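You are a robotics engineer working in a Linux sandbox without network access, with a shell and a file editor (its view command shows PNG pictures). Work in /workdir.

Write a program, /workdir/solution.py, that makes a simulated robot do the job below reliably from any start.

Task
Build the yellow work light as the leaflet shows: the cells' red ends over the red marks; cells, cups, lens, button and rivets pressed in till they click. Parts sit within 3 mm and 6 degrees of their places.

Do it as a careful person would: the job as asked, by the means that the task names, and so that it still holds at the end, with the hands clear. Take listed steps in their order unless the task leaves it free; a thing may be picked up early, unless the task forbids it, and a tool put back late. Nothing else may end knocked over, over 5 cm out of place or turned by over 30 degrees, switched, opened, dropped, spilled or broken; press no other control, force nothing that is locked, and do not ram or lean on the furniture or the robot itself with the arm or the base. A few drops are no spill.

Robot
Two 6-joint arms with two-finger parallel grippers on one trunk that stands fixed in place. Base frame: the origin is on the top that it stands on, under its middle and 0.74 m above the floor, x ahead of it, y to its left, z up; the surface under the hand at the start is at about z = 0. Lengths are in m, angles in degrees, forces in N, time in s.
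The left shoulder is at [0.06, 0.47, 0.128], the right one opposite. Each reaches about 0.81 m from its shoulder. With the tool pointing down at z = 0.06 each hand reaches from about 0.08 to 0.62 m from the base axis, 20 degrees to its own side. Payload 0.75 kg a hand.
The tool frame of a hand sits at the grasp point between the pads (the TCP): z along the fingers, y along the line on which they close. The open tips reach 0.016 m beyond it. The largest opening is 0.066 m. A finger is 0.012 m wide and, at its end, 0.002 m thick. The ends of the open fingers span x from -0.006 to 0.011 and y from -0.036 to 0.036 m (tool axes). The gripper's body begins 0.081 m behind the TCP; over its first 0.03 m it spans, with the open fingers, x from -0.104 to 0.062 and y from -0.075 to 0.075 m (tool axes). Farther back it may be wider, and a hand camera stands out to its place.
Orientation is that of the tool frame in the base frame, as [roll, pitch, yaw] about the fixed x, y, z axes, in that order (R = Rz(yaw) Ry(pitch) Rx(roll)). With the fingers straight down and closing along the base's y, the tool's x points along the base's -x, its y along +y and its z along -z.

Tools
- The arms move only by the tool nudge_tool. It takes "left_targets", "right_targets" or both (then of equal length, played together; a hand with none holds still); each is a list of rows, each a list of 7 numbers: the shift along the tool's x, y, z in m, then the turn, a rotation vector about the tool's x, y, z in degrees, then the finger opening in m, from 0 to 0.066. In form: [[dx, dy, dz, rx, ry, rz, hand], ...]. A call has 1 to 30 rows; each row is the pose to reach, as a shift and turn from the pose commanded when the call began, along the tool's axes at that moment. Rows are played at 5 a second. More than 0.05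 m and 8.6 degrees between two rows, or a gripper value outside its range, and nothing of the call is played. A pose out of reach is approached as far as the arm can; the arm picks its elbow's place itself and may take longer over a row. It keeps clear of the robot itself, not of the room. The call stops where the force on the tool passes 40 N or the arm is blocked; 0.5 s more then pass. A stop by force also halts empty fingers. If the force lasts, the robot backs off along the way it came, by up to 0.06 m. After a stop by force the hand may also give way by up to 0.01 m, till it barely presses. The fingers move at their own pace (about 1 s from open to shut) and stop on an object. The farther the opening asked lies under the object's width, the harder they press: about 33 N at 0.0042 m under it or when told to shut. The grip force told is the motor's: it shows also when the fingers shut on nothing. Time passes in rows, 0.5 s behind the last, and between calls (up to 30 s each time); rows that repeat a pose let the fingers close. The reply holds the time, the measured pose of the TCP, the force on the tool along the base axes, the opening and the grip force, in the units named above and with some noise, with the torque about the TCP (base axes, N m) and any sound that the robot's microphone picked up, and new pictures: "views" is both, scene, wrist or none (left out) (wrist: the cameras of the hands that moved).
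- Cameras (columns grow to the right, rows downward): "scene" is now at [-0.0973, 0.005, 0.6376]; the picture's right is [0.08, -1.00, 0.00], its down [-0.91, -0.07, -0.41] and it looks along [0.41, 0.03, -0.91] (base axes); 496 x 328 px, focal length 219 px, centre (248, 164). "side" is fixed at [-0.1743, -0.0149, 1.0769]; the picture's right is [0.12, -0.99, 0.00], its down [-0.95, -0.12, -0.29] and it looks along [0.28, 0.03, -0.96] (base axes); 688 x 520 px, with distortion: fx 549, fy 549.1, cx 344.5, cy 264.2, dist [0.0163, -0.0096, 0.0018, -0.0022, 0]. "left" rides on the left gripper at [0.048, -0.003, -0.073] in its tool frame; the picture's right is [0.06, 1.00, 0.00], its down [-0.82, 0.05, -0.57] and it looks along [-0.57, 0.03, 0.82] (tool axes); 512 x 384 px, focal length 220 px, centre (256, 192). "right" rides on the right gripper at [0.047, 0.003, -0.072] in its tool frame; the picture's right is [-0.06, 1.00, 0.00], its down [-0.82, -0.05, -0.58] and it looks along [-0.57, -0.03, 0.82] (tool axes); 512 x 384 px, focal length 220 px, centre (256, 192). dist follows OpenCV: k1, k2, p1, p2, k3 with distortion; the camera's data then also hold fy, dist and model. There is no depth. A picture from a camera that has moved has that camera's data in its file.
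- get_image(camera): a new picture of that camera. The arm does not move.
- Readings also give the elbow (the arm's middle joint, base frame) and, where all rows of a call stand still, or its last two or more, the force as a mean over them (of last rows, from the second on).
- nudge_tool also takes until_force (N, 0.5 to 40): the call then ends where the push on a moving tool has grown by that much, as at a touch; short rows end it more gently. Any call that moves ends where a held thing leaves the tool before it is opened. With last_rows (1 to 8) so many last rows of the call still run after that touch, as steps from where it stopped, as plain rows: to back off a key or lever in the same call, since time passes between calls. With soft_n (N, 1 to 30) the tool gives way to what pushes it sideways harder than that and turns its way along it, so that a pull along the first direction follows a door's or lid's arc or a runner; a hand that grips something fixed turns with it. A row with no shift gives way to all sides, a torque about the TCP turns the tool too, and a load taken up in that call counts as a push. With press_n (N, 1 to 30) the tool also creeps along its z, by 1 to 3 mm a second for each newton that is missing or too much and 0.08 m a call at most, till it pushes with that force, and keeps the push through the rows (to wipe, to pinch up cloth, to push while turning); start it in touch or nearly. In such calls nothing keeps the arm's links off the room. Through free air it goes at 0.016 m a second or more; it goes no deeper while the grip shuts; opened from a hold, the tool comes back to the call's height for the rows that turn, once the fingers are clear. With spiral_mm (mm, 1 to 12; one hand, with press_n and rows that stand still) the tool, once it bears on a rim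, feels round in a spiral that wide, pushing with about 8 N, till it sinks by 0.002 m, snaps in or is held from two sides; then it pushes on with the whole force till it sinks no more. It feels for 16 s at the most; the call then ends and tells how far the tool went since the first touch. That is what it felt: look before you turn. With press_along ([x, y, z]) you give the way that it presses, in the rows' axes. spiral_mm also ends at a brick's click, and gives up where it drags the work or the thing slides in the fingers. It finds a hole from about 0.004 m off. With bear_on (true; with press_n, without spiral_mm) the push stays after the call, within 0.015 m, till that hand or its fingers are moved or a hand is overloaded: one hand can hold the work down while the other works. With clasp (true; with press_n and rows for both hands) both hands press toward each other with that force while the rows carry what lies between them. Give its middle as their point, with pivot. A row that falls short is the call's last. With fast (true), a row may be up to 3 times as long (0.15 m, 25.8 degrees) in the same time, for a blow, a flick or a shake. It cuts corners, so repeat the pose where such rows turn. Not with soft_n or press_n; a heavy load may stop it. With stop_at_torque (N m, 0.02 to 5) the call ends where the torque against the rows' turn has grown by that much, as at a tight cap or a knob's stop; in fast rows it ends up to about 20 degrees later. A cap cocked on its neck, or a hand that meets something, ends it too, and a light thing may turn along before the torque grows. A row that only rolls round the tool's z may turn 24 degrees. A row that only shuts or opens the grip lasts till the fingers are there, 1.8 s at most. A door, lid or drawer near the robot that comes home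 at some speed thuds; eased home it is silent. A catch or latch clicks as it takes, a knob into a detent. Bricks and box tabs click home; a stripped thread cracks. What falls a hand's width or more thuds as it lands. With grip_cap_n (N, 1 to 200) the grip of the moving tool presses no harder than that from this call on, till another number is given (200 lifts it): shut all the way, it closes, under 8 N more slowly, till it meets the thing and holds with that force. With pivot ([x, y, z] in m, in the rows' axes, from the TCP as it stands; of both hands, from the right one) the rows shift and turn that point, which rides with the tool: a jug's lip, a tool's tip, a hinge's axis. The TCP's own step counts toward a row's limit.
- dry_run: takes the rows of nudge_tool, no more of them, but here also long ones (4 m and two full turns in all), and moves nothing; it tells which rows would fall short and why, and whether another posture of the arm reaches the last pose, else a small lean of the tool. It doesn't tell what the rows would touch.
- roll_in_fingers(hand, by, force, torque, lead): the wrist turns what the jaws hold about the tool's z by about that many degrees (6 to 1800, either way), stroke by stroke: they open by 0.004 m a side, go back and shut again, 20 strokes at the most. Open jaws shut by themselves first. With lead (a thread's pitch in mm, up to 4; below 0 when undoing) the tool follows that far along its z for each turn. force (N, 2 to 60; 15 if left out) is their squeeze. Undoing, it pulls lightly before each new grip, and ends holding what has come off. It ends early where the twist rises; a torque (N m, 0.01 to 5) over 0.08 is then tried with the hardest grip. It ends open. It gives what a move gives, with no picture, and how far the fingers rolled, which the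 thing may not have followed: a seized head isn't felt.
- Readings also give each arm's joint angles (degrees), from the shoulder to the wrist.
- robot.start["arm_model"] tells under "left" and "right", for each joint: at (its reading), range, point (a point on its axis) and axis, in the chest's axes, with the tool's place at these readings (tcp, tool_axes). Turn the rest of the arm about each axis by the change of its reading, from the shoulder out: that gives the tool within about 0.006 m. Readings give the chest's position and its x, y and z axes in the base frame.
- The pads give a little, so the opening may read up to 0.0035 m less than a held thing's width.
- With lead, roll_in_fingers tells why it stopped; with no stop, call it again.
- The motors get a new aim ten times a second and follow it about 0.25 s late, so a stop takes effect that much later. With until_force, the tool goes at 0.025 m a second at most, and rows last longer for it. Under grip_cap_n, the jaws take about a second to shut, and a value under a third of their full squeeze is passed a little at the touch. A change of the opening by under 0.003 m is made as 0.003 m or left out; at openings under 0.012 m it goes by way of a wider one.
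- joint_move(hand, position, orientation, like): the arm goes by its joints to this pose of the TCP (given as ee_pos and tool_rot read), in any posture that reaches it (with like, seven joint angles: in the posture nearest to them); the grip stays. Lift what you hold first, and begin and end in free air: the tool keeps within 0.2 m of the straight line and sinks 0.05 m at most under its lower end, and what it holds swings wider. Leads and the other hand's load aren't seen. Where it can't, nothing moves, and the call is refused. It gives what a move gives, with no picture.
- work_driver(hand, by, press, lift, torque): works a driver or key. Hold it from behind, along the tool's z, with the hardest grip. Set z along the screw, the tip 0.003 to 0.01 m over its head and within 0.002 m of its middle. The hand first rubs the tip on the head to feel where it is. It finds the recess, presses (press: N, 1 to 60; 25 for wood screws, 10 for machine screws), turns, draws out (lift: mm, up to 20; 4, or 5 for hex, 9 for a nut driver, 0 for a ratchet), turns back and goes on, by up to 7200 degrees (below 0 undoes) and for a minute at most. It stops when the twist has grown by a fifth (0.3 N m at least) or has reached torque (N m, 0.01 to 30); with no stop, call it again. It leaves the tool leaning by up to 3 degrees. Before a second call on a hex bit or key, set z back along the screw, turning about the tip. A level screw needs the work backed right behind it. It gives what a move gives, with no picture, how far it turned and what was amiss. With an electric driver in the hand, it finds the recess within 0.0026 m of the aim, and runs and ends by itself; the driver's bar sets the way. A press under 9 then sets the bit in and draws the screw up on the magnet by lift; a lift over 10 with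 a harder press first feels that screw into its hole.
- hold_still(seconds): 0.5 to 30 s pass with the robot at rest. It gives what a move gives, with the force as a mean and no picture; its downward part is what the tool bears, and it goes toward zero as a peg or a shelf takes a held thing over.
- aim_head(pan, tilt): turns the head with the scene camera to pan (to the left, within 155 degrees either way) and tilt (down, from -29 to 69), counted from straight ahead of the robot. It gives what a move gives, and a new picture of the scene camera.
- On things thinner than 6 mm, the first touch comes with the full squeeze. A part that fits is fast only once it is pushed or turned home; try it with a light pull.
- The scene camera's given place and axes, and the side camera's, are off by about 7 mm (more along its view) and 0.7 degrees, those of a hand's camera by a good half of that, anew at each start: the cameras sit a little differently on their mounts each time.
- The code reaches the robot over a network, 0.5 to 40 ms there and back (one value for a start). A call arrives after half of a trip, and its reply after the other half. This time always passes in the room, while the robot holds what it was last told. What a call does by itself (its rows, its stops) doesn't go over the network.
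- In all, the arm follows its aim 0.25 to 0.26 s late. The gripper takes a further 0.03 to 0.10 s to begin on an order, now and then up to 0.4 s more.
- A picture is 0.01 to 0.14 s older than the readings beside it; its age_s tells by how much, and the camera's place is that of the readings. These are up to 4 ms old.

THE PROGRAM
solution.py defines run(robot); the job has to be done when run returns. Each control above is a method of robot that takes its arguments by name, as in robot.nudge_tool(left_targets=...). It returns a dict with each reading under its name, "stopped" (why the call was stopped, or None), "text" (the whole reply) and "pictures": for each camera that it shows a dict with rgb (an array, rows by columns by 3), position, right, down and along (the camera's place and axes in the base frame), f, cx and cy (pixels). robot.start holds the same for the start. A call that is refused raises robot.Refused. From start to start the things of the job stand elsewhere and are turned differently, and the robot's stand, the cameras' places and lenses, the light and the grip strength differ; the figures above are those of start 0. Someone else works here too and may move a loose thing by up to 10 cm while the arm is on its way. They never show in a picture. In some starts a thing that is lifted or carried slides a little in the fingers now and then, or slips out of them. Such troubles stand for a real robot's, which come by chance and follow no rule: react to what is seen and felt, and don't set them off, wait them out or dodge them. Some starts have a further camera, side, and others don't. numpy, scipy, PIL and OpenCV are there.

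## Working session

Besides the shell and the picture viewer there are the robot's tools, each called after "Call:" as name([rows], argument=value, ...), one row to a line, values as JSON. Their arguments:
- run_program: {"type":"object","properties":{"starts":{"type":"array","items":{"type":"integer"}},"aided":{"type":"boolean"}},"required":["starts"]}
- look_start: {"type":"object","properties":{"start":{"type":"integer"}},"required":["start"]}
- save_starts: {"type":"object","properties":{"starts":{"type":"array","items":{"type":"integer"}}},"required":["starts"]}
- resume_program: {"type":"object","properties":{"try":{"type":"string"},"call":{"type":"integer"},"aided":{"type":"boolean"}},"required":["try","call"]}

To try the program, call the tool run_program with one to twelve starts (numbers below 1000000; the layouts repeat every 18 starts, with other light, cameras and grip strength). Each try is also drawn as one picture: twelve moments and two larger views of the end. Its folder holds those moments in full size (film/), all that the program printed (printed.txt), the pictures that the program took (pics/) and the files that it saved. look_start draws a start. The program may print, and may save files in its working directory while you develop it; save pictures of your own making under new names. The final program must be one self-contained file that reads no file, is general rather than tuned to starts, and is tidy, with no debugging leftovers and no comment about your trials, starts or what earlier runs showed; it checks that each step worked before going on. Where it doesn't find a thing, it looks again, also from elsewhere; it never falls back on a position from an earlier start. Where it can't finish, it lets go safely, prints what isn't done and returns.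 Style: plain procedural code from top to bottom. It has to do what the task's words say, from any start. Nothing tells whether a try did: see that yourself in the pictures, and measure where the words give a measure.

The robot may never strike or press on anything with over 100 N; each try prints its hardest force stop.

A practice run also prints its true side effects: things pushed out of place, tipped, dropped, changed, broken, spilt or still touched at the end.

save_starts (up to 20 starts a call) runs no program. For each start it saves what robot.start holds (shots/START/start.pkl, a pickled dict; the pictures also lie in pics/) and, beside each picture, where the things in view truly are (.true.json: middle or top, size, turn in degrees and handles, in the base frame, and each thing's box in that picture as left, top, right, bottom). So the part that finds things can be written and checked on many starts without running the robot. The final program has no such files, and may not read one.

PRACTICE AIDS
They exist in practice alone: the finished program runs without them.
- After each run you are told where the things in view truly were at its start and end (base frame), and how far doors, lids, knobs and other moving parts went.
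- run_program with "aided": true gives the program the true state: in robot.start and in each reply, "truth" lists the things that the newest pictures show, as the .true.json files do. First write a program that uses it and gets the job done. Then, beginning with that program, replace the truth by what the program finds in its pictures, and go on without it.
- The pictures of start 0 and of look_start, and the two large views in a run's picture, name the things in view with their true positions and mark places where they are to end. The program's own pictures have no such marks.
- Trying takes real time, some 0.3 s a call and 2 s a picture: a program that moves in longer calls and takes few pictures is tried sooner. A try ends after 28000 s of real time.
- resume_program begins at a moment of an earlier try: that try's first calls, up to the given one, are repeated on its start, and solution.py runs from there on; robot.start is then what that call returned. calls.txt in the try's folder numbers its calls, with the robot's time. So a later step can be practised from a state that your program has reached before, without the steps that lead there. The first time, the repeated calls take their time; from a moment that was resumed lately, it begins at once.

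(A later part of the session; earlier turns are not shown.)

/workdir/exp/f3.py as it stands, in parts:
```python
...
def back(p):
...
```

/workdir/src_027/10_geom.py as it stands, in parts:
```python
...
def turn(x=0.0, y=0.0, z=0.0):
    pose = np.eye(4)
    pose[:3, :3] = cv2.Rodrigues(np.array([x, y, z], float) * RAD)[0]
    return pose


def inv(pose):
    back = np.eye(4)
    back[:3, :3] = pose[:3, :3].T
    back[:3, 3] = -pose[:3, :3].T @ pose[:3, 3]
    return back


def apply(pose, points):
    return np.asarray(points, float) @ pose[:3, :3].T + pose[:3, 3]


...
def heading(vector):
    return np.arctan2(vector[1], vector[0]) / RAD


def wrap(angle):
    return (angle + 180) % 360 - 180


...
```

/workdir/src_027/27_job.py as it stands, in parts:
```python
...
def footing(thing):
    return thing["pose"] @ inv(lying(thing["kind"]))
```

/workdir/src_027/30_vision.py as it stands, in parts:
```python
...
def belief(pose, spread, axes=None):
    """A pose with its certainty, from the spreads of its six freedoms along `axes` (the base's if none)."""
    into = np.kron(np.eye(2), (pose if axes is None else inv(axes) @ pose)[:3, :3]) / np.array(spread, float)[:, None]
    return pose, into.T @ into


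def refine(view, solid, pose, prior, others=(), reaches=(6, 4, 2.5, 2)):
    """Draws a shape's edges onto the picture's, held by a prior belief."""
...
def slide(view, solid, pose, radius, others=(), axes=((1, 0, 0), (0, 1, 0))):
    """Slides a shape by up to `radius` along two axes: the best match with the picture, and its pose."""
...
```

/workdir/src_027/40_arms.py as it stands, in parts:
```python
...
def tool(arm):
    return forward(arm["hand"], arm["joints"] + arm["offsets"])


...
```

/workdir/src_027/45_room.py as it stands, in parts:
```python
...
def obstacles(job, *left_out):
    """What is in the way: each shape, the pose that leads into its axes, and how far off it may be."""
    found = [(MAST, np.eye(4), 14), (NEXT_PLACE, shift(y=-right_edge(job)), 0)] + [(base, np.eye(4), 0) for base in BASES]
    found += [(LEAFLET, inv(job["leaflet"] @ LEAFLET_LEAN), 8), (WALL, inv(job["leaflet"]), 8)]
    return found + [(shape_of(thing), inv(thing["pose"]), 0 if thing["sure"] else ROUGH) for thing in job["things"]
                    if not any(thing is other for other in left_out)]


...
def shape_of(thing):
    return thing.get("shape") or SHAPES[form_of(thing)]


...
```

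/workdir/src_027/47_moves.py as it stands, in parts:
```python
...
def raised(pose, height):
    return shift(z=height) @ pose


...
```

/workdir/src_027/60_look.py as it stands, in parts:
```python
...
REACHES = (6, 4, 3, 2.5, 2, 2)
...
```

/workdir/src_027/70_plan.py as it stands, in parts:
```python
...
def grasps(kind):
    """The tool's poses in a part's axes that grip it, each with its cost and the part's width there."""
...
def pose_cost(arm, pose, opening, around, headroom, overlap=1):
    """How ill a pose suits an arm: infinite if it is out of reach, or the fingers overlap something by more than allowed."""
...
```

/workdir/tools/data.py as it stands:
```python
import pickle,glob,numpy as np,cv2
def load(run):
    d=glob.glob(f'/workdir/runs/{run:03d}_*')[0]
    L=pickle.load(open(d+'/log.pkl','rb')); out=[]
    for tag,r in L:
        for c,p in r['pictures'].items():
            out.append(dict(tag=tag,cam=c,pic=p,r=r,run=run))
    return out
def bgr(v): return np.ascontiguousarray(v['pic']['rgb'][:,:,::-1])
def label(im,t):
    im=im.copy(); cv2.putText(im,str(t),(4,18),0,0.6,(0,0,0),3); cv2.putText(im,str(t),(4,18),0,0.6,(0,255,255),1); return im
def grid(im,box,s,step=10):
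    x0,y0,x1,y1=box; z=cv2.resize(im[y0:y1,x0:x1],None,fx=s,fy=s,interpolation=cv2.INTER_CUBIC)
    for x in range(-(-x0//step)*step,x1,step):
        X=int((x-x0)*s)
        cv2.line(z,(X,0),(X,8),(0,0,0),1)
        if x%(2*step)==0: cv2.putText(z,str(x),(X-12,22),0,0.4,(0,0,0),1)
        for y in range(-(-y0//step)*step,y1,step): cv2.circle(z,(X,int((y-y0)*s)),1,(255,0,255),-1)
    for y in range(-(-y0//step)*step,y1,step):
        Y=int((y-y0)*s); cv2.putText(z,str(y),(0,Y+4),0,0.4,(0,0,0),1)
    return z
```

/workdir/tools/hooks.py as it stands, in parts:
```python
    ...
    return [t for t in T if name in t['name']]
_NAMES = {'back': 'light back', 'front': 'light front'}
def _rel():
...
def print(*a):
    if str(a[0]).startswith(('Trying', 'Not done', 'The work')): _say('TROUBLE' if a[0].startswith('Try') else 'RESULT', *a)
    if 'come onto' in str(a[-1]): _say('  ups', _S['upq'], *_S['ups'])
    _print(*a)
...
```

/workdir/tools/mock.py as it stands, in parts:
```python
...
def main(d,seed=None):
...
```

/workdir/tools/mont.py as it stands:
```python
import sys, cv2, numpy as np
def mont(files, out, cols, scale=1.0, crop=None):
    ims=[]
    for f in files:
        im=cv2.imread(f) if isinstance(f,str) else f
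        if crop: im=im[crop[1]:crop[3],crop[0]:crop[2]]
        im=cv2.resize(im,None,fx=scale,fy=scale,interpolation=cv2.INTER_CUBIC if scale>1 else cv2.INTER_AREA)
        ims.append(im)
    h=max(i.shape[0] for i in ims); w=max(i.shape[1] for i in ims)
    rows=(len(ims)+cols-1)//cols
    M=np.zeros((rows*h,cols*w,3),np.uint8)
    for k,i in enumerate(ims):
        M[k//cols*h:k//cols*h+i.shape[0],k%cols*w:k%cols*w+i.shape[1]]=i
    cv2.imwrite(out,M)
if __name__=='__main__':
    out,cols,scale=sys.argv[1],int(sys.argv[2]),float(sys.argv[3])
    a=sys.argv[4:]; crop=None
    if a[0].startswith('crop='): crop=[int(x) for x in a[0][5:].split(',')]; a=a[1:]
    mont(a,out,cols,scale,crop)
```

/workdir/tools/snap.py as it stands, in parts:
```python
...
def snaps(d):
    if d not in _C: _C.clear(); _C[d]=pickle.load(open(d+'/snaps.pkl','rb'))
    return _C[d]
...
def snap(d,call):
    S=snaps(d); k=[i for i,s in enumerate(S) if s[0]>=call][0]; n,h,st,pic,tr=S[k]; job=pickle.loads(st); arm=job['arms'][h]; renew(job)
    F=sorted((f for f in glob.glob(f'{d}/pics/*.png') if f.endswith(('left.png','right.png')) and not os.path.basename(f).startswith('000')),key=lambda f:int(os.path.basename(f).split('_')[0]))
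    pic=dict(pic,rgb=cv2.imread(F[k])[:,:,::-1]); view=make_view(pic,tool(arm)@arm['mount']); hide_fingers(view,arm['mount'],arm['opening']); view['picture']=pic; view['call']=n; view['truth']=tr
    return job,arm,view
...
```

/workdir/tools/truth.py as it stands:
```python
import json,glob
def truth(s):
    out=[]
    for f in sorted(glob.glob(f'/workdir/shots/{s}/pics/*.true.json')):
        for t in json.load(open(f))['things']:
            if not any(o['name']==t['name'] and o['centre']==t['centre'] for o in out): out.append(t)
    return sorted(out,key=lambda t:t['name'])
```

```bash
cd /workdir; cat src/20_shapes.py | sed -n 1,80p; sed -n 50,228p src/30_vision.py
```

```text
# ---------------------------------------------------------------------------------------------
# The parts' shapes, as boxes and upright cones
# ---------------------------------------------------------------------------------------------

# Each surface's colour beside the mat's: the middle and spread of the logarithms of its
# brightness, of red over blue, and of green over both.
COLOURS = {
    "mat": ((-0.25, 0.01, 0.0), (0.33, 0.06, 0.035)),
    "yellow": ((-0.25, 1.35, 0.38), (0.45, 0.45, 0.16)),
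    "bore": ((-1.45, 2.1, 0.62), (0.4, 0.55, 0.25)),
    "red": ((-0.6, 1.1, -0.38), (0.4, 0.4, 0.15)),
    "orange": ((-0.5, 1.55, 0.0), (0.4, 0.4, 0.12)),
    "green": ((-0.45, -0.1, 0.38), (0.45, 0.2, 0.15)),
    "board": ((-0.7, -0.15, 0.3), (0.4, 0.2, 0.13)),
    "white": ((0.22, 0.22, -0.01), (0.25, 0.08, 0.04)),
    "grey": ((0.0, 0.2, 0.0), (0.25, 0.07, 0.04)),
    "black": ((-0.9, 0.18, -0.01), (0.35, 0.1, 0.05)),
    "hole": ((-1.8, 0.12, 0.0), (0.45, 0.2, 0.08)),
    "blue": ((-0.3, -0.4, -0.07), (0.3, 0.2, 0.06)),
    "lens": ((0.2, 0.12, 0.0), (0.15, 0.06, 0.04)),
    "chrome": ((0.0, 0.2, 0.0), (0.7, 0.08, 0.04)),
    "amber": ((0.08, 0.8, 0.23), (0.25, 0.3, 0.12)),
}
SURFACES = list(COLOURS)


def box(x0, x1, y0, y1, z0, z1, surface, edges=True):
    return "box", (min(x0, x1), min(y0, y1), z0, max(x0, x1), max(y0, y1), z1), surface, edges


def cone(x, y, z0, z1, r0, r1, surface, edges=True):
    return "cone", (x, y, z0, z1, r0, r1), surface, edges


def spot(x, y, z, radius, surface):
    return cone(x, y, z, z + 0.02, radius, radius, surface)


def along_line(a, b, spacing):
    a, b = np.array(a, float), np.array(b, float)
    count = max(1, int(np.linalg.norm(b - a) / spacing))
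    points = a + np.outer((np.arange(count) + 0.5) / count, b - a)
    return np.c_[points, np.tile(unit(b - a), (count, 1))]


def shape(solids, spacing):
    """Gathers solids into arrays, with points and directions along their sharp edges."""
    edges = []
    for kind, size, _, _ in (solid for solid in solids if solid[3]):
        if kind == "box":
            x0, y0, z0, x1, y1, z1 = size
            ring = [(x0, y0), (x1, y0), (x1, y1), (x0, y1)]
            for a, b in zip(ring, ring[1:] + ring[:1]):
                edges.append(along_line((*a, z1), (*b, z1), spacing))
                if z1 - z0 > 0.3:
                    edges += [along_line((*a, z0), (*b, z0), spacing), along_line((*a, z0), (*a, z1), spacing)]
        else:
            x, y, z0, z1, r0, r1 = size
            for z, r in [(z1, r1), (z0, r0)][:1 + (z1 - z0 > 0.3)]:
                a = np.linspace(0, 2 * np.pi, max(14, int(2 * np.pi * r / spacing)), endpoint=False)
                edges.append(np.c_[x + r * np.cos(a), y + r * np.sin(a), z + 0 * a, -np.sin(a), np.cos(a), 0 * a])
    boxes, cones = ([solid for solid in solids if solid[0] == kind] for kind in ("box", "cone"))
    edges = np.vstack(edges)
    return {
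        "boxes": np.array([solid[1] for solid in boxes], np.float32).reshape(-1, 6),
        "cones": np.array([solid[1] for solid in cones], float).reshape(-1, 6),
        "low": np.min([size[:3] if kind == "box" else (size[0] - max(size[4:]), size[1] - max(size[4:]), size[2])
                       for kind, size, _, _ in solids], axis=0),
        "high": np.max([size[3:] if kind == "box" else (size[0] + max(size[4:]), size[1] + max(size[4:]), size[3])
                        for kind, size, _, _ in solids], axis=0),
        "flanks": [solid[1] for solid in cones if solid[3] and solid[1][3] - solid[1][2] > 2],
        "surfaces": np.array([SURFACES.index(solid[2]) for solid in boxes + cones]),
        "edges": edges,
        "spacing": spacing,
    }
        view["maps"][surface] = (1 + np.einsum("ijk,ijk->ij", off, off) / 6) ** -4.5
    return view["maps"][surface]


def glitter(view):
    """Chrome has no colour of its own; it shows as a patch full of small edges."""
    slope = np.hypot(*np.gradient(view["features"][..., 0]))
    grain = np.percentile(slope, 35)
    busy = ramp(slope, 3 * grain + 0.01, 5 * grain + 0.035)
    return cv2.morphologyEx(np.float32(busy), cv2.MORPH_CLOSE, cv2.getStructuringElement(cv2.MORPH_ELLIPSE, (9, 9)))


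def share(view, inner, outer):
    """For each pixel, how surely it shows the surface `inner` rather than `outer` or a stranger."""
    if (inner, outer) not in view["maps"]:
        own = likeness(view, inner)
        own = own / (own + likeness(view, outer) + 0.004)
        view["maps"][inner, outer] = (own + glitter(view)) / 2 if SURFACES[inner] == "chrome" else own
    return view["maps"][inner, outer]


def cast(solid, origin, directions):
    """Where rays first meet a shape: their lengths and the surfaces that they meet."""
    d = np.where(abs(directions) < 1e-9, 1e-9, directions)
    boxes, slow = solid["boxes"], np.float32(1 / d)
    enter, leave = np.float32(0), np.float32(np.inf)
    for axis in range(3):
        a = np.float32(boxes[:, axis] - origin[axis]) * slow[:, axis, None]
        b = np.float32(boxes[:, axis + 3] - origin[axis]) * slow[:, axis, None]
        enter, leave = np.maximum(enter, np.minimum(a, b)), np.minimum(leave, np.maximum(a, b))
    x, y, z0, z1, r0, r1 = solid["cones"].T
    dx, dy, dz = d[:, :1], d[:, 1:2], d[:, 2:]
    x, y, slope = origin[0] - x, origin[1] - y, (r1 - r0) / (z1 - z0)
    r = r0 + slope * (origin[2] - z0)
    a, b, c = dx * dx + dy * dy - (slope * dz) ** 2, x * dx + y * dy - r * slope * dz, x * x + y * y - r * r
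    low, high = (z0 - origin[2]) / dz, (z1 - origin[2]) / dz
    first, last = np.minimum(low, high), np.maximum(low, high)
    with np.errstate(invalid="ignore", divide="ignore"):
        flank = (-b - np.sqrt(b * b - a * c)) / a
        flank = np.where((flank >= first) & (flank <= last), flank, np.inf)
    cones = np.where((a * first + 2 * b) * first + c <= 0, first, flank)
    lengths = np.c_[np.where(enter <= leave, enter, np.inf), np.where(cones > 0, cones, np.inf)]
    nearest = lengths.argmin(axis=1)
    return lengths[np.arange(len(d)), nearest], solid["surfaces"][nearest]


def render(view, bodies, pixels):
    """The depth, the surface and the body's number that the camera would see at these pixels."""
    directions = rays(view, pixels)
    depth, surface, owner = np.full(len(pixels), np.inf), np.zeros(len(pixels), int), np.full(len(pixels), -1)
    for number, (solid, pose) in enumerate(bodies):
        eye = inv(pose) @ view["pose"]
        lengths, surfaces = cast(solid, eye[:3, 3], directions @ eye[:3, :3].T)
        nearer = lengths < depth
        depth[nearer], surface[nearer], owner[nearer] = lengths[nearer], surfaces[nearer], number
    return depth, surface, owner


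def image_normals(view, seen, edges):
    pixels = project(view, apply(seen, edges[:, :3]))
    ahead = project(view, apply(seen, edges[:, :3] + 0.1 * edges[:, 3:])) - pixels
    return pixels, unit(ahead)[:, ::-1] * (1, -1), np.linalg.norm(ahead, axis=1) * 10


def outline(view, solid, pose, others=()):
    """The shape's visible edges between two surfaces; each one's normal leads from `inner` to `outer`."""
    if "inner" in solid:
        return solid
    seen = inv(view["pose"]) @ pose
    eye = inv(seen)[:3, 3]
    edges = [solid["edges"]]
    for x, y, z0, z1, r0, r1 in solid["flanks"]:
        radius, distance = r0 + (r1 - r0) * (eye[2] - z0) / (z1 - z0), np.hypot(eye[0] - x, eye[1] - y)
        for side in (-1, 1) if distance > abs(radius) + 0.5 else ():
            a = np.arctan2(eye[1] - y, eye[0] - x) + side * np.arccos(radius / distance)
            ends = [(x + r * np.cos(a), y + r * np.sin(a), z) for r, z in ((r0, z0), (r1, z1))]
            edges.append(along_line(*ends, solid["spacing"]))
    edges = np.vstack(edges)
    pixels, normals, stretch = image_normals(view, seen, edges)
    depth = apply(seen, edges[:, :3])[:, 2]
    keep = (depth > 20) & (sample(view["open"], pixels) > 0.99)
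    edges, pixels, normals, stretch, depth = (a[keep] for a in (edges, pixels, normals, stretch, depth)) if keep.any() else (
        a[:1] for a in (edges, pixels, normals, stretch, depth))
    bodies = [(solid, pose), *others]
    (near_a, face_a, own_a), (near_b, face_b, own_b) = (render(view, bodies, pixels + s * normals) for s in (-0.25, 0.25))
    flip = (own_a != 0) | ((own_b == 0) & (face_a == 0))
    edges[flip, 3:] *= -1
    normals[flip] *= -1
    inner, outer = np.where(flip, face_b, face_a), np.where(flip, face_a, face_b)
    keep = keep.any() & (inner != outer) & (np.maximum(near_a, near_b) > depth - 1.5) & ((own_a == 0) | (own_b == 0))
    edges, pixels, normals, stretch, inner, outer = (a[keep] for a in (edges, pixels, normals, stretch, inner, outer))
    wide = (render(view, bodies, pixels - 2 * normals)[1] == inner) & (render(view, bodies, pixels + 2 * normals)[1] == outer)
    weight = np.minimum(stretch * solid["spacing"] / 3, 1)
    return {"edges": edges[wide], "inner": inner[wide], "outer": outer[wide], "weight": weight[wide]}


def shares(view, lines, pixels):
    values = np.zeros(pixels.shape[:-1], np.float32)
    for inner, outer in set(zip(lines["inner"], lines["outer"])):
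        chosen = (lines["inner"] == inner) & (lines["outer"] == outer)
        values[chosen] = sample(share(view, inner, outer), pixels[chosen])
    return values


def find_edges(view, lines, pixels, normals, reach):
    """Looks along each normal for an edge of the right colours: its offset and how sure it is."""
    offsets = np.arange(-2 * round(reach) - 5, 2 * round(reach) + 6) / 2
    spots = pixels[:, None] + offsets[None, :, None] * normals[:, None]
    sideways = normals[:, None, ::-1] * (1, -1)
    profile = sum(sample(view["rgb"], spots + s * sideways) for s in (-1, 0, 1)) / 3
    slope = np.linalg.norm(profile[:, 2:] - profile[:, :-2], axis=2)[:, 3:-3]
    inside, clear = shares(view, lines, spots), sample(view["open"], spots)
    contrast = np.maximum(inside[:, :-10] - inside[:, 10:], 0) * clear[:, :-10] * clear[:, 10:]
    before, here, after = slope[:, :-2], slope[:, 1:-1], slope[:, 2:]
    sure = np.sqrt(contrast) * (here >= before) * (here > after) * here / (here + 6)
    best = (sure * (0.2 + here / (here.max(axis=1, keepdims=True) + 1e-6)) * np.exp(-(offsets[5:-5] / reach) ** 2)).argmax(axis=1)
    before, here, after, sure = (a[np.arange(len(best)), best] for a in (before, here, after, sure))
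    fraction = np.clip((after - before) / (2 * (2 * here - before - after) + 1e-6), -0.5, 0.5)
    return offsets[5:-5][best] + fraction / 2, sure


def edge_slopes(view, seen, points, normals):
    """How far each edge moves along its normal for a small step of the body."""
    at = apply(seen, points)
    pull = np.c_[normals, -(normals * at[:, :2]).sum(axis=1) / at[:, 2]] * view["f"] / at[:, 2:] @ seen[:3, :3]
    return np.c_[pull, np.cross(points, pull) * RAD]


def belief(pose, spread, axes=None):
    """A pose with its certainty, from the spreads of its six freedoms along `axes` (the base's if none)."""
    into = np.kron(np.eye(2), (pose if axes is None else inv(axes) @ pose)[:3, :3]) / np.array(spread, float)[:, None]
    return pose, into.T @ into


def refine(view, solid, pose, prior, others=(), reaches=(6, 4, 2.5, 2)):
    """Draws a shape's edges onto the picture's, held by a prior belief."""
    result = {"pose": pose, "score": 0.0, "count": 0.0, "certainty": np.zeros((6, 6))}
    for number, reach in enumerate(reaches):
        if number in (0, len(reaches) // 2):
            lines = outline(view, solid, pose, others)
        if len(lines["edges"]) < 6:
            return dict(result, score=0.0)
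        points, seen = lines["edges"][:, :3], inv(view["pose"]) @ pose
        pixels, normals, _ = image_normals(view, seen, lines["edges"])
        offsets, sure = find_edges(view, lines, pixels, normals, reach)
        found = pixels + offsets[:, None] * normals
        for scale in (reach / 2, reach / 3, reach / 4):
            seen = inv(view["pose"]) @ pose
            miss = ((found - project(view, apply(seen, points))) * normals).sum(axis=1)
            weight = lines["weight"] * sure / (1 + (miss / scale) ** 2) ** 2
            slopes = edge_slopes(view, seen, points, normals)
            certainty = slopes.T @ (slopes * weight[:, None])
            pose = stepped(pose, np.linalg.solve(certainty + prior[1], slopes.T @ (weight * miss)
                                                 + prior[1] @ step_between(pose, prior[0])))
        count = (lines["weight"] * np.minimum(2 * sure, 1) * np.exp(-(miss / 1.2) ** 2)).sum()
        result = {"pose": pose, "score": count / lines["weight"].sum(), "count": count, "certainty": certainty,
                  "lines": lines, "found": found, "normals": normals, "miss": miss, "weight": weight}
    return result


def merit(fit):
    return fit["score"] * np.sqrt(fit["count"])


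def slide(view, solid, pose, radius, others=(), axes=((1, 0, 0), (0, 1, 0))):
    """Slides a shape by up to `radius` along two axes: the best match with the picture, and its pose."""
    lines = outline(view, solid, pose, others)
    if len(lines["edges"]) < 6:
        return 0.0, pose
    lines = {key: value[::len(value) // 200 + 1] for key, value in lines.items()}
    seen = inv(view["pose"]) @ pose
    points, normals = apply(seen, lines["edges"][:, :3]), np.float32(image_normals(view, seen, lines["edges"])[1])
    steps = np.linspace(-radius, radius, 2 * int(radius * view["f"] / np.linalg.norm(points, axis=1).mean() / 2) + 3)
    moves = np.stack(np.meshgrid(steps, steps), axis=-1).reshape(-1, 2) @ np.array(axes)
    pixels = project(view, np.float32(points)[:, None] + np.float32(moves @ view["pose"][:3, :3]))
    inside, outside = (pixels + s * normals[:, None] for s in (-2, 2))
    match = (shares(view, lines, inside) - shares(view, lines, outside)) * sample(view["open"], outside)
    score = lines["weight"] @ match / (lines["weight"].sum() + 5) * (1 - 0.1 * (moves ** 2).sum(axis=1) / radius ** 2)
    return score.max(), shift(*moves[score.argmax()]) @ pose
```

```bash
cd /workdir; cat > /tmp/z.py <<'E'
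import sys
__name__='x'
exec(open('/workdir/tools/snap.py').read())
R=[]
for d in sorted(glob.glob('/workdir/runs/02[2347]_*')):
    if not os.path.exists(d+'/snaps.pkl'): continue
    S=snaps(d)
    L=[t for s in S for t in (s[4]['things'] if isinstance(s[4],dict) else s[4]) if t['name']=='leaflet']
    if not L: continue
    job=pickle.loads(S[-1][2]); t=L[0]
    if not R: print(t)
    if 'centre' in t: c=np.array(t['centre'])*1000
    else: c=np.array(t['top'])*1000
    e=apply(inv(job['leaflet']),c); R.append(np.r_[e,t.get('yaw',0)-heading(job['leaflet'][:,0]),t.get('yaw',0)])
R=np.array(R); print(R.round(0)[:,[0,1,3,4]].astype(int).tolist()); print(np.median(R,0),R.std(0))
E
python3 /tmp/z.py
```

```text
{'name': 'leaflet', 'centre': [0.646, 0.171, 0.133], 'size': [0.42, 0.193, 0.265], 'yaw': -91.0, 'tilt': 0, 'foot_top_z': [0.0, 0.265]}
[[105, 3, -90, -91], [90, 0, -92, -90], [97, -3, -92, -96], [101, -1, -90, -91], [94, -3, -88, -90], [100, 2, -88, -90], [99, 3, -90, -89], [90, 4, -91, -91], [102, -2, -90, -90], [93, 5, -90, -91], [90, 2, -90, -91]]
[ 97.33   1.7  133.   -89.5  -91.  ] [5.11 2.83 0.   1.01 1.73]
```

```bash
cd /workdir; cat > /tmp/z.py <<'E'
import sys
__name__='x'
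exec(open('/workdir/tools/mock.py').read())
import builtins
def plan_aside(job,thing,site,then=None,f=plan_aside):
    r=f(job,thing,site,then)
    if r is None and thing['kind']=='rivet':
        pickle.dump(({k:v for k,v in job.items() if k!='robot'},thing,then),open('/tmp/j67.pkl','wb')); raise SystemExit
    return r
try: main(glob.glob('/workdir/runs/01[01]_start31')[0],67)
except SystemExit: pass
job,thing,then=pickle.load(open('/tmp/j67.pkl','rb'))
P=builtins.print
P([(t['kind'],footing(t)[:2,3],round(heading(footing(t)[:,0]))) for t in job['things']], job['leaflet'][:2,3], then[0][:3,3])
around=obstacles(job,thing)
for h,arm in job['arms'].items():
    c=sorted((pose_cost(arm,t@g,w+6,around,45)+cost,cost) for cost,w,g in grasps('rivet') for t in then)
    P(h,np.round(c[:5],1).tolist())
E
OMP_NUM_THREADS=1 python3 /tmp/z.py; awk '{for(i=1;i<=NF;i++) if ($i ~ /^sim/) print substr($i,4)}' /tmp/m3.txt | sort -n | tail -3; grep -o "\[Trying[^]]*\]" /tmp/m3.txt | sort | uniq -c
```

```text
[('stand', array([197., 353.]), 78), ('rivet', array([447., 405.]), 125), ('rivet', array([399., 206.]), -140), ('rivet', array([334.,  87.]), 124), ('rivet', array([328., 207.]), 118), ('back', array([238.,  36.]), 165)] [441.  71.] [336.  30.  38.]
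left [[11.4, 4.9], [12.8, 8.6], [13.7, 9.7], [14.0, 9.7], [14.4, 4.9]]
right [[14.3, 4.9], [16.0, 4.9], [16.5, 5.6], [16.7, 9.7], [18.7, 9.7]]
922
933
942
     14 [Trying again: no cell is in sight]
      1 [Trying again: no clear way]
     14 [Trying again: the rivet cannot be gripped]
```

```bash
cd /workdir; cat > /tmp/z.py <<'E'
import sys
__name__='x'
exec(open('/workdir/tools/mock.py').read())
import builtins
P=builtins.print
def seek(job,arm,thing,f=seek):
    try: r=f(job,arm,thing)
    except Trouble as e:
        P('seek trouble',e,arm['hand'],thing['kind'],footing(thing)[:3,3],heading(footing(thing)[:,0]),tool(arm)[:3,3],job['leaflet'][:3,3]); raise
    if not r: P('not found',thing['kind'],footing(thing)[:3,3])
    return r
main(glob.glob('/workdir/runs/01[01]_start33')[0],87)
E
OMP_NUM_THREADS=1 python3 /tmp/z.py | cut -c1-200; grep "no clear way" /tmp/m3.txt | cut -c1-330;  grep -E "TROUBLE" -B6 runs/027_start116/trace.txt | cut -c1-210 | head -70
```

```text
seek trouble no clear way left cell [-49. 176.   0.] -65.24440590442332 [291. 498. 259.] [443. -43.   0.]
87 [] 15 sim629 cpu17 dry0 [226. -24.  30.] views48 cupL5 bacL1 views50 celL3 [Trying again: no cell is in sight] [Trying again: no cell is in sight] [Trying again: no cell is in sight] [Trying again:
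69 [] 15 sim819 cpu26 dry107 [ 226.  -24. -150.] views51 cupL2 bacL1 views50 celL3 [Trying again: no clear way] celL5 celL4 swiL6 strR1 cupL1 cupR0 cupR1 cupR1 froR2 lenL6 butL4 rivL11 rivL21 rivL15 rivL11 rivL14 [The work light is built.]
 82   162   solve left 1 agree 0 waist 8.6 off [-22.2  -4.7   6.7  23.6   5.3 143.2] mount [ 1.8  3.6  0.6  2.2 -1.2  0.9] back [170.8 -15.1  24.6] 0.1s
 85   172   sight_back failed
 87   175   sight_back failed
 89   179   sight_back failed
 91   184   solve left 2 agree 0 waist 0.3 off [-0.4 -0.2 -0.2 -0.9  1.4  3.4] mount [ 0.   0.1  0.   0.  -0.   0. ] back [235.  -35.3  15.6] 0.3s
 94   193   solve left 3 agree 0 waist -0.3 off [ 0.1 -0.1  0.3 -1.2  1.4 -1.4] mount [-0.  0. -0.  0.  0. -0.] back [239.6 -37.2  15. ] 0.4s
 94   193 TROUBLE Trying again: no clear way
--
616  1135 STEP 12 rivet
618  1140   fit rivet r28 s0.99 n22 step [ 7.4  5.5  0.3 -0.5  0.7 -0. ] at [152.9 -43.8  58.7  52. ] 0.0s
618  1140  inspect rivet True
618  1140  plan rivet cost inf 0.1s
618  1140  plan rivet cost 13.0 right open 18.2 tool [ 138.   -56.1   65.7  178.7   72.6 -138.1] -> [ 141.9 -161.6   18.7  167.3  -19.5   34.3] 0.1s
622  1154   fit rivet r9 s0.00 n0 step [ 0. -0. -0.  0.  0.  0.] at [152.9 -43.8  58.7  52. ] 0.0s
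622  1154 TROUBLE Trying again: the rivet has moved
624  1157 STEP 12 rivet
626  1162   fit rivet r28 s0.98 n21 step [ 0.7 -0.1  0.4 -0.   0.1 -0. ] at [152.2 -44.1  59.1  51.4] 0.0s
626  1162  inspect rivet True
626  1162  plan rivet cost inf 0.1s
626  1162  plan rivet cost 14.0 right open 23.2 tool [ 137.4  -56.4   66.1  178.7   72.7 -138. ] -> [ 142.1 -157.3   18.7  167.3  -19.5    4.3] 0.1s
630  1176   fit rivet r9 s0.00 n0 step [-0. -0.  0.  0. -0.  0.] at [152.2 -44.1  59.1  51.4] 0.0s
630  1176 TROUBLE Trying again: the rivet has moved
--
634  1184  plan rivet cost inf 0.1s
634  1184  plan rivet cost 14.6 right open 23.2 tool [ 135.5  -57.9   62.6 -179.2  -62.8   42.5] -> [ 153.7 -163.2   21.2 -166.2   29.3    6.8] 0.1s
638  1200   fit rivet r9 s0.77 n22 step [ 2.3  2.2 -3.4  0.5 -0.9  0. ] at [151.6 -46.7  56.4  45. ] 0.0s
639  1202   align 1 from [-0.2  2.7  3.4  1.   0.  -0.1] to [-0.6  0.3  0.6  0.  -0.2  0.1] trim [ -9  14   6 -22  15   5]
642  1206   sink -0.8,0.1,9.7/5 -0.7,0.9,3.6/5 -0.4,0.3,-0.1/4 miss [-0.4  0.3 -0.1 -0.  -0.1  0.1]
643  1208   grip 0.0 24.6
643  1208 TROUBLE Trying again: the rivet is not in the fingers
646  1212 STEP 12 rivet
649  1219   fit rivet r28 s0.92 n16 step [-4.7 -1.5  1.1  0.1 -0.4  0. ] at [153.5 -41.5  57.6  46.8] 0.0s
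649  1219  inspect rivet True
649  1219  plan rivet cost inf 0.1s
649  1219  plan rivet cost 18.2 right open 16.2 tool [ 138.8  -53.7   65.   179.7   71.4 -136.7] -> [ 144.5 -153.7   18.7  167.3  -19.5  -25.7] 0.1s
653  1232   fit rivet r9 s0.00 n0 step [   0.8    0.2  -32.8 -117.6  -15.8 -120.5] at [135.9 -57.9  -0.   46.8] 0.0s
653  1232 TROUBLE Trying again: the rivet has moved
--
680  1289   fit rivet r12 s0.97 n60 step [-0.1  1.6 -0.6  0.6  0.1 -0. ] at [ 149.2 -157.5   -0.1   31.2] 0.0s
680  1289 STEP 12 rivet
682  1292   fit rivet r28 s0.83 n31 step [ 0.1  0.4 -1.6  0.1 -0.1  0. ] at [ 150.4 -156.3    0.    31.3] 0.3s
682  1292   fit rivet r28 s0.86 n21 step [-0.1 14.6 23.6 90.8 -0.  -0. ] at [ 244.5 -127.5   -0.1   90.8] 0.2s
682  1292  inspect rivet True
682  1292  plan rivet cost inf 0.5s
682  1292 TROUBLE Trying again: the rivet cannot be gripped
```

```bash
cd /workdir; awk '$1>=70 && $1<=100' runs/027_start116/trace.txt | cut -c1-200 | head -24; awk '$1>=560 && $1<=618' runs/027_start116/trace.txt | cut -c1-230; H=400 python3 tools/snap.py 27 116 1.0 80 82 616 618
```

```text
 70   140   align 0 from [-0.1 -2.1 -4.1 -0.6 -0.  -0.2] to [-0.1 -2.1 -4.1 -0.6 -0.  -0.2] trim [ -2 -25 -18  18   6 -25]
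 72   143   sink -0.4,-0.4,1.2/6 -0.4,-0.4,1.2/7 miss [-0.4 -0.4  1.2 -0.1 -0.   0.2]
 77   149   fit back r12 s0.90 n255 step [-0.   0.1 -0.6  0.  -0.1  0. ] at [237.6 -36.4  -0.6  15.2] 0.0s
 82   162   solve left 1 agree 0 waist 8.6 off [-22.2  -4.7   6.7  23.6   5.3 143.2] mount [ 1.8  3.6  0.6  2.2 -1.2  0.9] back [170.8 -15.1  24.6] 0.1s
 85   172   sight_back failed
 87   175   sight_back failed
 89   179   sight_back failed
 91   184   solve left 2 agree 0 waist 0.3 off [-0.4 -0.2 -0.2 -0.9  1.4  3.4] mount [ 0.   0.1  0.   0.  -0.   0. ] back [235.  -35.3  15.6] 0.3s
 94   193   solve left 3 agree 0 waist -0.3 off [ 0.1 -0.1  0.3 -1.2  1.4 -1.4] mount [-0.  0. -0.  0.  0. -0.] back [239.6 -37.2  15. ] 0.4s
 94   193 TROUBLE Trying again: no clear way
 97   201   solve left 1 agree 1 waist -1.1 off [ 0.2 -0.4  0.6 -0.8  0.1 -2.6] mount [-0.1 -0.2 -0.  -0.1  0.1  0. ] back [247.9 -40.8  13.9] 0.0s
100   210   solve left 2 agree 2 waist -1.5 off [ 0.4 -0.1 -0.  -0.5  0.1 -2.3] mount [ 0.4  0.   0.1  0.1 -0.3 -0.2] back [250.7 -42.2  13.5] 0.1s
561  1026   fit rivet r28 s0.92 n38 step [ 0.1 -1.   0.   1.   0.  -0. ] at [180.  245.5   0.2 102.3] 0.3s
561  1026   fit stand r28 s0.65 n118 step [  1.7  -2.9  -1.1  -0.1  -0.  179.6] at [302.3 209.2  -1.1 -90.4] 0.1s
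561  1026   fit rivet r28 s0.88 n38 step [-0.  10.8 12.4 37.9 -0.  -0. ] at [130.4 225.   -0.   37.9] 0.3s
561  1026  inspect rivet True
561  1026  plan rivet cost 16.8 right open 23.2 tool [ 178.5  238.1   20.7 -163.3   43.8  -65.9] -> [139.3 -53.7  61.4 179.8 -45.1  40.4] 0.3s
565  1038   fit rivet r28 s0.83 n37 step [ 0.  -0.2 -1.5 -0.1  0.   0. ] at [131.7 225.8  -0.   37.7] 0.3s
565  1038   fit rivet r28 s0.77 n37 step [-0.1 -0.1  0.3 -0.3  0.   0. ] at [180.1 245.3   0.1 102.1] 0.3s
568  1044   fit rivet r9 s0.67 n40 step [-0.6 -0.7  1.4 -1.1  0.  -0. ] at [180.7 244.   -0.5 100.9] 0.0s
569  1047   align 1 from [-1.1 -0.7 -5.4 -0.6 -0.1  1.1] to [-0.8 -0.5 -0.7 -0.1 -0.2  0.2] trim [-10  -8 -45  37   7  -9]
571  1050   sink -0.8,-0.4,5.9/3 -1.3,-0.0,-0.1/4 miss [-1.3 -0.  -0.1 -0.1  0.1  0.2]
572  1051   grip 10.6 33.2
574  1053   hold True step [-0.1 -0.   0.  -0.   0.  -0. ] open 10.6
577  1060   fit back r10 s0.91 n230 step [-0.3  0.3 -0.9 -0.1  0.4  0.1] at [248.1 -40.5  -2.3  13.4] 0.1s
577  1060   sight [32. -0.] doubt 0.77 foreseen 0.56
580  1066   hold True step [-0.2  0.2 -0.1  0.1  0.   0.1] open 10.6
580  1066   track [-0.1 -0.3 -0.1  0.   0.   0. ]
581  1068   align 1 from [-0.1 -0.8 -0.2  0.3  0.3 -0.3] to [ 0.1 -0.4 -0.9 -0.1 -0.1 -0.2] trim [ -4  -5  -4 -13 -16 -28]
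582  1070   sink 2.9,2.7,13.9/10 miss [ 2.9  2.7 13.9  0.6 -0.4  0.2]
582  1070   depth 4.2
585  1073   fit back r10 s0.92 n293 step [-0.1  0.7  0.4  0.2 -0.1 -0.1] at [247.9 -40.2  -2.1  13.2] 0.1s
585  1073   sight [55. -0.] doubt 0.51 foreseen 0.45
588  1079   hold True step [-0.1  0.1 -0.   0.   0.   0. ] open 10.6
588  1079   track [ 0.2 -0.1 -0.4  0.   0.   0. ]
589  1082   align 1 from [-1.4  0.2 -1.4 -0.1  0.2  0. ] to [ 0.1  0.4 -0.   0.1 -0.1  0.2] trim [ -5 -17   3  -1   1 -17]
592  1086   sink -0.1,0.8,10.2/6 2.1,2.9,9.5/10 2.5,3.3,9.4/10 miss [ 2.5  3.3  9.4  0.9 -0.7  0.1]
593  1103    TEXT the right tool went since the first touch: [-0.0005, 0.0017, -0.0063] | stopped in row 2 (right hand): it sank and bears again, or is held from two sides; the commanded pose is now the measured one
593  1103   feel moved [-1.   2.2 -6.1  0.2 -0.2  3.2] F [3.  2.5 9.2]
597  1108   track [-1.9  0.1 -0.4 -0.1  0.   0.6]
597  1108  tamp back [0.247, -0.042, 0.022] 14.0 | cup[ 1.  -0.2 36. ] y-144 t0; lens[-16.7  -1.   51. ] y-180 t0; button[74.2  0.  49. ] y166 t0; rivet[-94.4  18.4  53. ] y-134 t14; rivet[-95.8 -20.4  46. ] y-149 t0
599  1110   reset right [  3  -6  -2 -39   2  13]
602  1116   fit back r10 s0.82 n111 step [-0.2 -0.6  2.  -0.1 -0.7 -0.4] at [246.2 -41.2  -0.9  13.4] 0.1s
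603  1119   align 0 from [ 0.5  0.2 -1.1  0.1  0.2 -0.1] to [ 0.5  0.2 -1.1  0.1  0.2 -0.1] trim [ 10  -7  -4 -12  14  10]
608  1125   sink 0.3,-0.1,15.1/5 -0.1,-0.7,9.3/5 0.0,-0.2,4.0/5 0.2,0.9,1.5/7 0.2,0.9,1.4/7 miss [ 0.2  0.9  1.4  0.3 -0.3 -0. ]
614  1132   press 0.1,-0.3,-3.9/11 0.1,-0.4,-4.0/17 0.1,-0.5,-4.0/19 -0.0,-0.3,-4.1/30 -0.0,-0.4,-4.1/38 0.2,-0.5,-3.9/2
616  1135 STEP 12 rivet
618  1140   fit rivet r28 s0.99 n22 step [ 7.4  5.5  0.3 -0.5  0.7 -0. ] at [152.9 -43.8  58.7  52. ] 0.0s
618  1140  inspect rivet True
618  1140  plan rivet cost inf 0.1s
618  1140  plan rivet cost 13.0 right open 18.2 tool [ 138.   -56.1   65.7  178.7   72.6 -138.1] -> [ 141.9 -161.6   18.7  167.3  -19.5   34.3] 0.1s
```

View /workdir/v/a.png

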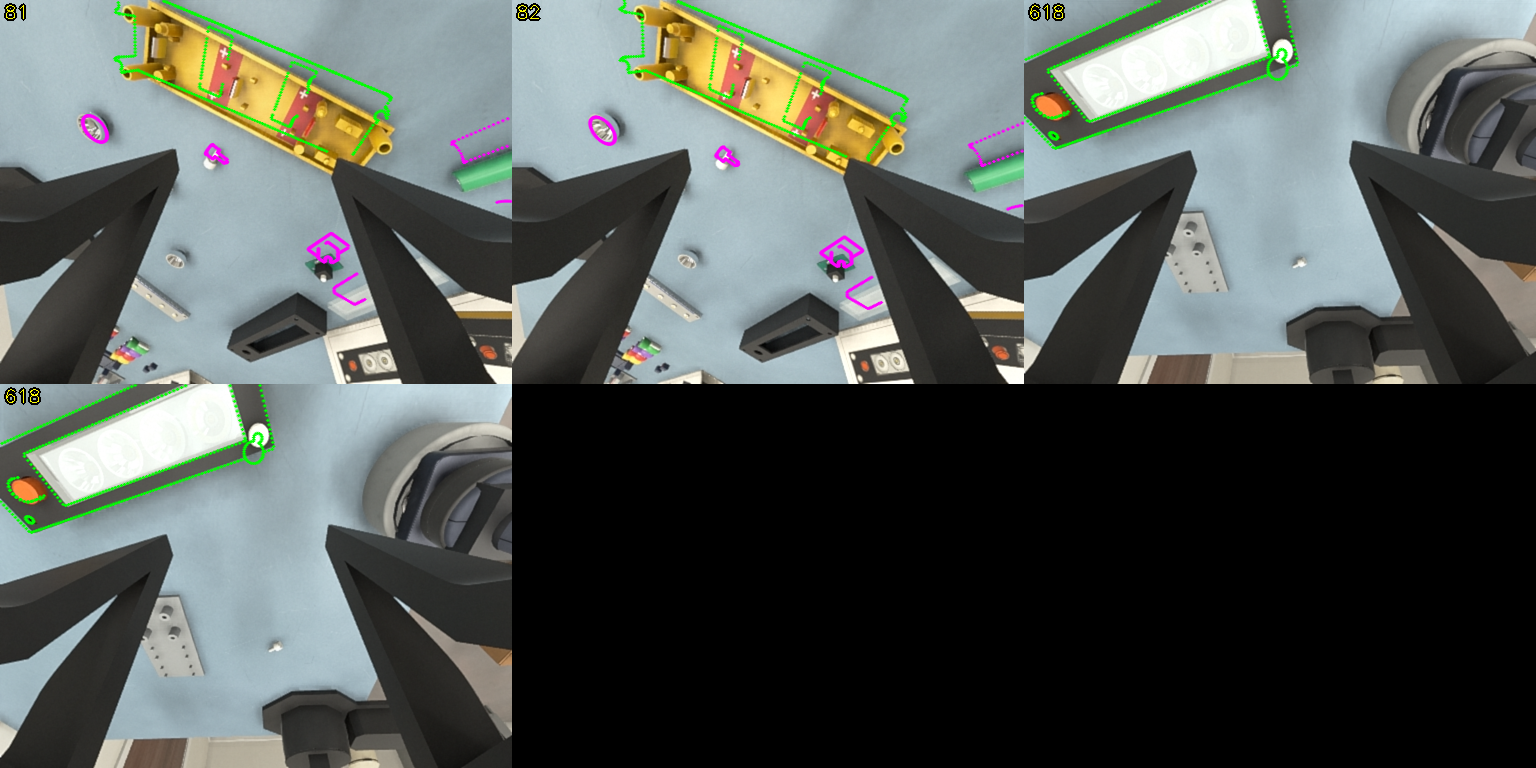

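```bash
cd /workdir; grep -h "force on\|stop" runs/027_start116/trace.txt runs/027_start109/trace.txt | cut -c1-220; cat > exp/flip.py <<'E'
import sys,re
__name__='x'
exec(open('/workdir/tools/snap.py').read())
part=int(sys.argv[1])
for k,d in enumerate(sorted(glob.glob('/workdir/runs/02[1-47]_*'))):
    if k%2!=part or not os.path.exists(d+'/snaps.pkl'): continue
    tr=open(d+'/trace.txt').read().split('\n'); out=[]
    for l in [l for l in tr if re.search(r'solve \w+ 1 ',l)][:2]:
        job,arm,view=snap(d,int(l.split()[0])); back=job['back']
        T=view['truth']; T=T['things'] if isinstance(T,dict) else T; t=[t for t in T if 'light back' in t['name']]
        if not t: continue
        res={}
        for flip in (0,180):
            starts=[slide(view,shape_of(back),raised(back['pose'],z)@turn(z=flip+yaw),66) for yaw in (-8,-4,0,4,8) for z in (-12,0,12)]
            starts.sort(key=lambda s:-s[0])
            fits=[refine(view,shape_of(back),p,belief(p,(30,30,30,10,10,10)),reaches=(9,7,6)+REACHES) for _,p in starts[:3]]
            right=abs(wrap(heading(back['pose'][:,0])+flip-t[0]['yaw']))<90
            res[right]=(starts[0][0],[round(f['score'],2) for f in fits])
        out.append('%s slide %.2f/%.2f right %s wrong %.2f'%(arm['hand'][0],res[True][0],res[False][0],res[True][1],max(res[False][1])))
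    print(os.path.basename(d),' | '.join(out).replace('np.float64',''),flush=True)
E
(OMP_NUM_THREADS=1 python3 exp/flip.py 0 > /tmp/f0.txt 2>&1 & OMP_NUM_THREADS=1 python3 exp/flip.py 1 > /tmp/f1.txt 2>&1; wait); sort /tmp/f0.txt /tmp/f1.txt | tr -d '()' | sed 's/slide //g; s/right //g; s/wrong/w/g; s/_start/ /'
```

```text
450   806    TEXT heard: snap | stopped in row 3 (right hand): the force on the tool passed its limit at 49 N (the readings are from after the stop); the commanded pose is now the measured one
593  1103    TEXT the right tool went since the first touch: [-0.0005, 0.0017, -0.0063] | stopped in row 2 (right hand): it sank and bears again, or is held from two sides; the commanded pose is now the measured one
385   704    TEXT stopped in row 9 (left hand): the held thing left the tool; the commanded pose is now the measured one
385   704 TROUBLE Trying again: stopped in row 9 (left hand): the held thing left the tool; the commanded pose is now the measured one
450   808    TEXT stopped in row 3 (left hand): the force on the tool passed its limit at 42 N (the readings are from after the stop); the commanded pose is now the measured one
021 59 l 0.38/0.37 [0.94, 0.94, 0.94] w 0.92 | r 0.47/0.45 [0.95, 0.95, 0.95] w 0.93
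021 60 l 0.56/0.52 [0.94, 0.94, 0.94] w 0.91 | r 0.59/0.57 [0.95, 0.95, 0.95] w 0.93
021 61 l 0.46/0.44 [0.96, 0.96, 0.96] w 0.94 | r 0.57/0.52 [0.93, 0.93, 0.57] w 0.90
021 62 r 0.49/0.46 [0.92, 0.92, 0.92] w 0.89 | l 0.65/0.64 [0.96, 0.96, 0.97] w 0.94
021 63 r 0.58/0.55 [0.96, 0.96, 0.96] w 0.94 | l 0.54/0.52 [0.91, 0.91, 0.9] w 0.86
021 64 r 0.76/0.75 [0.9, 0.9, 0.9] w 0.87 | l 0.49/0.47 [0.89, 0.89, 0.89] w 0.86
021 65 r 0.44/0.46 [0.94, 0.94, 0.94] w 0.91 | l 0.47/0.43 [0.92, 0.92, 0.92] w 0.88
021 68 l 0.61/0.64 [0.95, 0.95, 0.95] w 0.93 | r 0.50/0.48 [0.87, 0.87, 0.87] w 0.84
021 70 l 0.33/0.31 [0.92, 0.92, 0.92] w 0.89 | r 0.57/0.54 [0.91, 0.91, 0.91] w 0.89
021 87 l 0.50/0.49 [0.92, 0.92, 0.92] w 0.88 | r 0.46/0.45 [0.94, 0.94, 0.94] w 0.91
021 89 r 0.44/0.44 [0.96, 0.33, 0.96] w 0.94 | l 0.55/0.52 [0.93, 0.93, 0.93] w 0.89
021 90 r 0.69/0.66 [0.91, 0.91, 0.91] w 0.87 | l 0.79/0.78 [0.85, 0.85, 0.85] w 0.82
022 73 r 0.40/0.37 [0.88, 0.89, 0.89] w 0.86 | l 0.61/0.62 [0.94, 0.94, 0.94] w 0.92
022 74 l 0.46/0.45 [0.89, 0.89, 0.89] w 0.86 | r 0.49/0.46 [0.83, 0.83, 0.82] w 0.79
022 75 l 0.77/0.74 [0.95, 0.95, 0.95] w 0.94 | r 0.59/0.57 [0.94, 0.94, 0.94] w 0.89
022 76 l 0.77/0.74 [0.94, 0.94, 0.94] w 0.93 | r 0.66/0.65 [0.92, 0.92, 0.92] w 0.90
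022 77 l 0.34/0.32 [0.94, 0.94, 0.94] w 0.93 | r 0.36/0.35 [0.95, 0.95, 0.95] w 0.94
022 78 l 0.54/0.45 [0.92, 0.92, 0.92] w 0.89 | r 0.66/0.64 [0.96, 0.96, 0.96] w 0.95
022 79 l 0.49/0.47 [0.95, 0.95, 0.95] w 0.93 | r 0.61/0.57 [0.92, 0.92, 0.92] w 0.88
022 80 r 0.41/0.38 [0.94, 0.94, 0.94] w 0.91 | l 0.68/0.64 [0.91, 0.92, 0.92] w 0.89
022 81 r 0.76/0.75 [0.9, 0.9, 0.89] w 0.87 | l 0.55/0.52 [0.94, 0.94, 0.94] w 0.91
022 82 r 0.74/0.71 [0.94, 0.94, 0.93] w 0.92 | l 0.47/0.47 [0.95, 0.95, 0.95] w 0.93
022 83 r 0.66/0.63 [0.91, 0.91, 0.91] w 0.90 | l 0.51/0.50 [0.95, 0.95, 0.95] w 0.93
022 84 l 0.36/0.33 [0.96, 0.96, 0.96] w 0.95 | r 0.42/0.37 [0.92, 0.92, 0.92] w 0.87
023 73 r 0.41/0.40 [0.88, 0.88, 0.88] w 0.85 | l 0.57/0.58 [0.94, 0.94, 0.94] w 0.92
023 85 l 0.62/0.64 [0.95, 0.95, 0.95] w 0.93 | r 0.75/0.72 [0.96, 0.96, 0.96] w 0.93
023 86 l 0.63/0.63 [0.92, 0.92, 0.92] w 0.90 | r 0.57/0.56 [0.94, 0.94, 0.94] w 0.91
023 88 l 0.42/0.41 [0.94, 0.93, 0.94] w 0.91 | r 0.56/0.56 [0.88, 0.88, 0.88] w 0.85
023 91 r 0.39/0.36 [0.96, 0.96, 0.96] w 0.94 | l 0.67/0.65 [0.95, 0.95, 0.95] w 0.93
023 92 l 0.72/0.70 [0.96, 0.96, 0.96] w 0.94 | r 0.42/0.39 [0.96, 0.96, 0.96] w 0.93
023 93 l 0.67/0.62 [0.9, 0.91, 0.91] w 0.88 | r 0.51/0.52 [0.9, 0.9, 0.9] w 0.85
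023 94 l 0.70/0.70 [0.89, 0.89, 0.89] w 0.87 | r 0.58/0.57 [0.96, 0.96, 0.96] w 0.93
023 95 l 0.38/0.35 [0.96, 0.96, 0.96] w 0.94 | r 0.35/0.32 [0.95, 0.95, 0.95] w 0.93
023 96 l 0.56/0.54 [0.95, 0.95, 0.95] w 0.93 | r 0.65/0.61 [0.92, 0.92, 0.89] w 0.89
023 97 l 0.45/0.45 [0.95, 0.95, 0.95] w 0.92 | r 0.53/0.48 [0.93, 0.93, 0.93] w 0.90
023 98 r 0.47/0.47 [0.93, 0.93, 0.93] w 0.90 | l 0.66/0.64 [0.92, 0.93, 0.93] w 0.89
024 100 r 0.76/0.73 [0.93, 0.93, 0.94] w 0.91 | l 0.49/0.47 [0.95, 0.95, 0.95] w 0.93
024 101 r 0.56/0.54 [0.95, 0.94, 0.94] w 0.93 | l 0.50/0.50 [0.92, 0.92, 0.91] w 0.88
024 102 l 0.39/0.36 [0.9, 0.9, 0.9] w 0.87 | r 0.38/0.35 [0.92, 0.92, 0.92] w 0.88
024 103 l 0.42/0.43 [0.93, 0.93, 0.93] w 0.90
024 104 l 0.64/0.63 [0.92, 0.92, 0.92] w 0.91 | r 0.53/0.49 [0.97, 0.97, 0.97] w 0.95
024 105 l 0.53/0.49 [0.95, 0.95, 0.95] w 0.93 | r 0.38/0.39 [0.94, 0.94, 0.94] w 0.92
024 106 l 0.35/0.34 [0.92, 0.92, 0.92] w 0.89 | r 0.61/0.59 [0.84, 0.84, 0.84] w 0.80
024 107 r 0.46/0.46 [0.92, 0.92, 0.67] w 0.90 | l 0.51/0.48 [0.93, 0.93, 0.93] w 0.89
024 108 r 0.71/0.69 [0.95, 0.95, 0.95] w 0.94 | l 0.81/0.79 [0.66, 0.67, 0.67] w 0.63
024 91 r 0.40/0.37 [0.96, 0.96, 0.96] w 0.94 | l 0.69/0.66 [0.95, 0.95, 0.95] w 0.93
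024 98 r 0.49/0.46 [0.93, 0.93, 0.92] w 0.90 | l 0.76/0.76 [0.95, 0.96, 0.95] w 0.95
024 99 r 0.70/0.66 [0.93, 0.93, 0.93] w 0.90 | l 0.51/0.50 [0.92, 0.92, 0.93] w 0.88
027 103 l 0.56/0.57 [0.96, 0.96, 0.96] w 0.95 | r 0.64/0.64 [0.96, 0.96, 0.96] w 0.93
027 107 r 0.46/0.46 [0.92, 0.92, 0.62] w 0.89 | l 0.51/0.49 [0.93, 0.93, 0.93] w 0.90
027 109 r 0.43/0.38 [0.93, 0.93, 0.93] w 0.91 | l 0.68/0.65 [0.93, 0.93, 0.93] w 0.91
027 110 l 0.67/0.65 [0.97, 0.97, 0.97] w 0.95 | r 0.35/0.35 [0.94, 0.94, 0.94] w 0.92
027 111 l 0.68/0.67 [0.95, 0.95, 0.95] w 0.93 | r 0.56/0.52 [0.93, 0.93, 0.93] w 0.89
027 112 l 0.70/0.69 [0.92, 0.92, 0.92] w 0.91 | r 0.60/0.61 [0.95, 0.95, 0.95] w 0.92
027 113 l 0.59/0.58 [0.92, 0.92, 0.92] w 0.89 | r 0.36/0.35 [0.94, 0.93, 0.93] w 0.91
027 114 l 0.52/0.49 [0.93, 0.92, 0.92] w 0.90 | r 0.61/0.59 [0.92, 0.92, 0.92] w 0.89
027 115 l 0.42/0.40 [0.91, 0.91, 0.91] w 0.88 | r 0.56/0.51 [0.95, 0.95, 0.95] w 0.91
027 116 r 0.47/0.45 [0.96, 0.96, 0.96] w 0.94 | l 0.73/0.72 [0.76, 0.76, 0.77] w 0.77
027 117 r 0.67/0.65 [0.95, 0.95, 0.95] w 0.93 | l 0.69/0.66 [0.78, 0.79, 0.78] w 0.77
027 118 r 0.79/0.77 [0.96, 0.96, 0.96] w 0.94 | l 0.62/0.60 [0.96, 0.96, 0.96] w 0.93
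```

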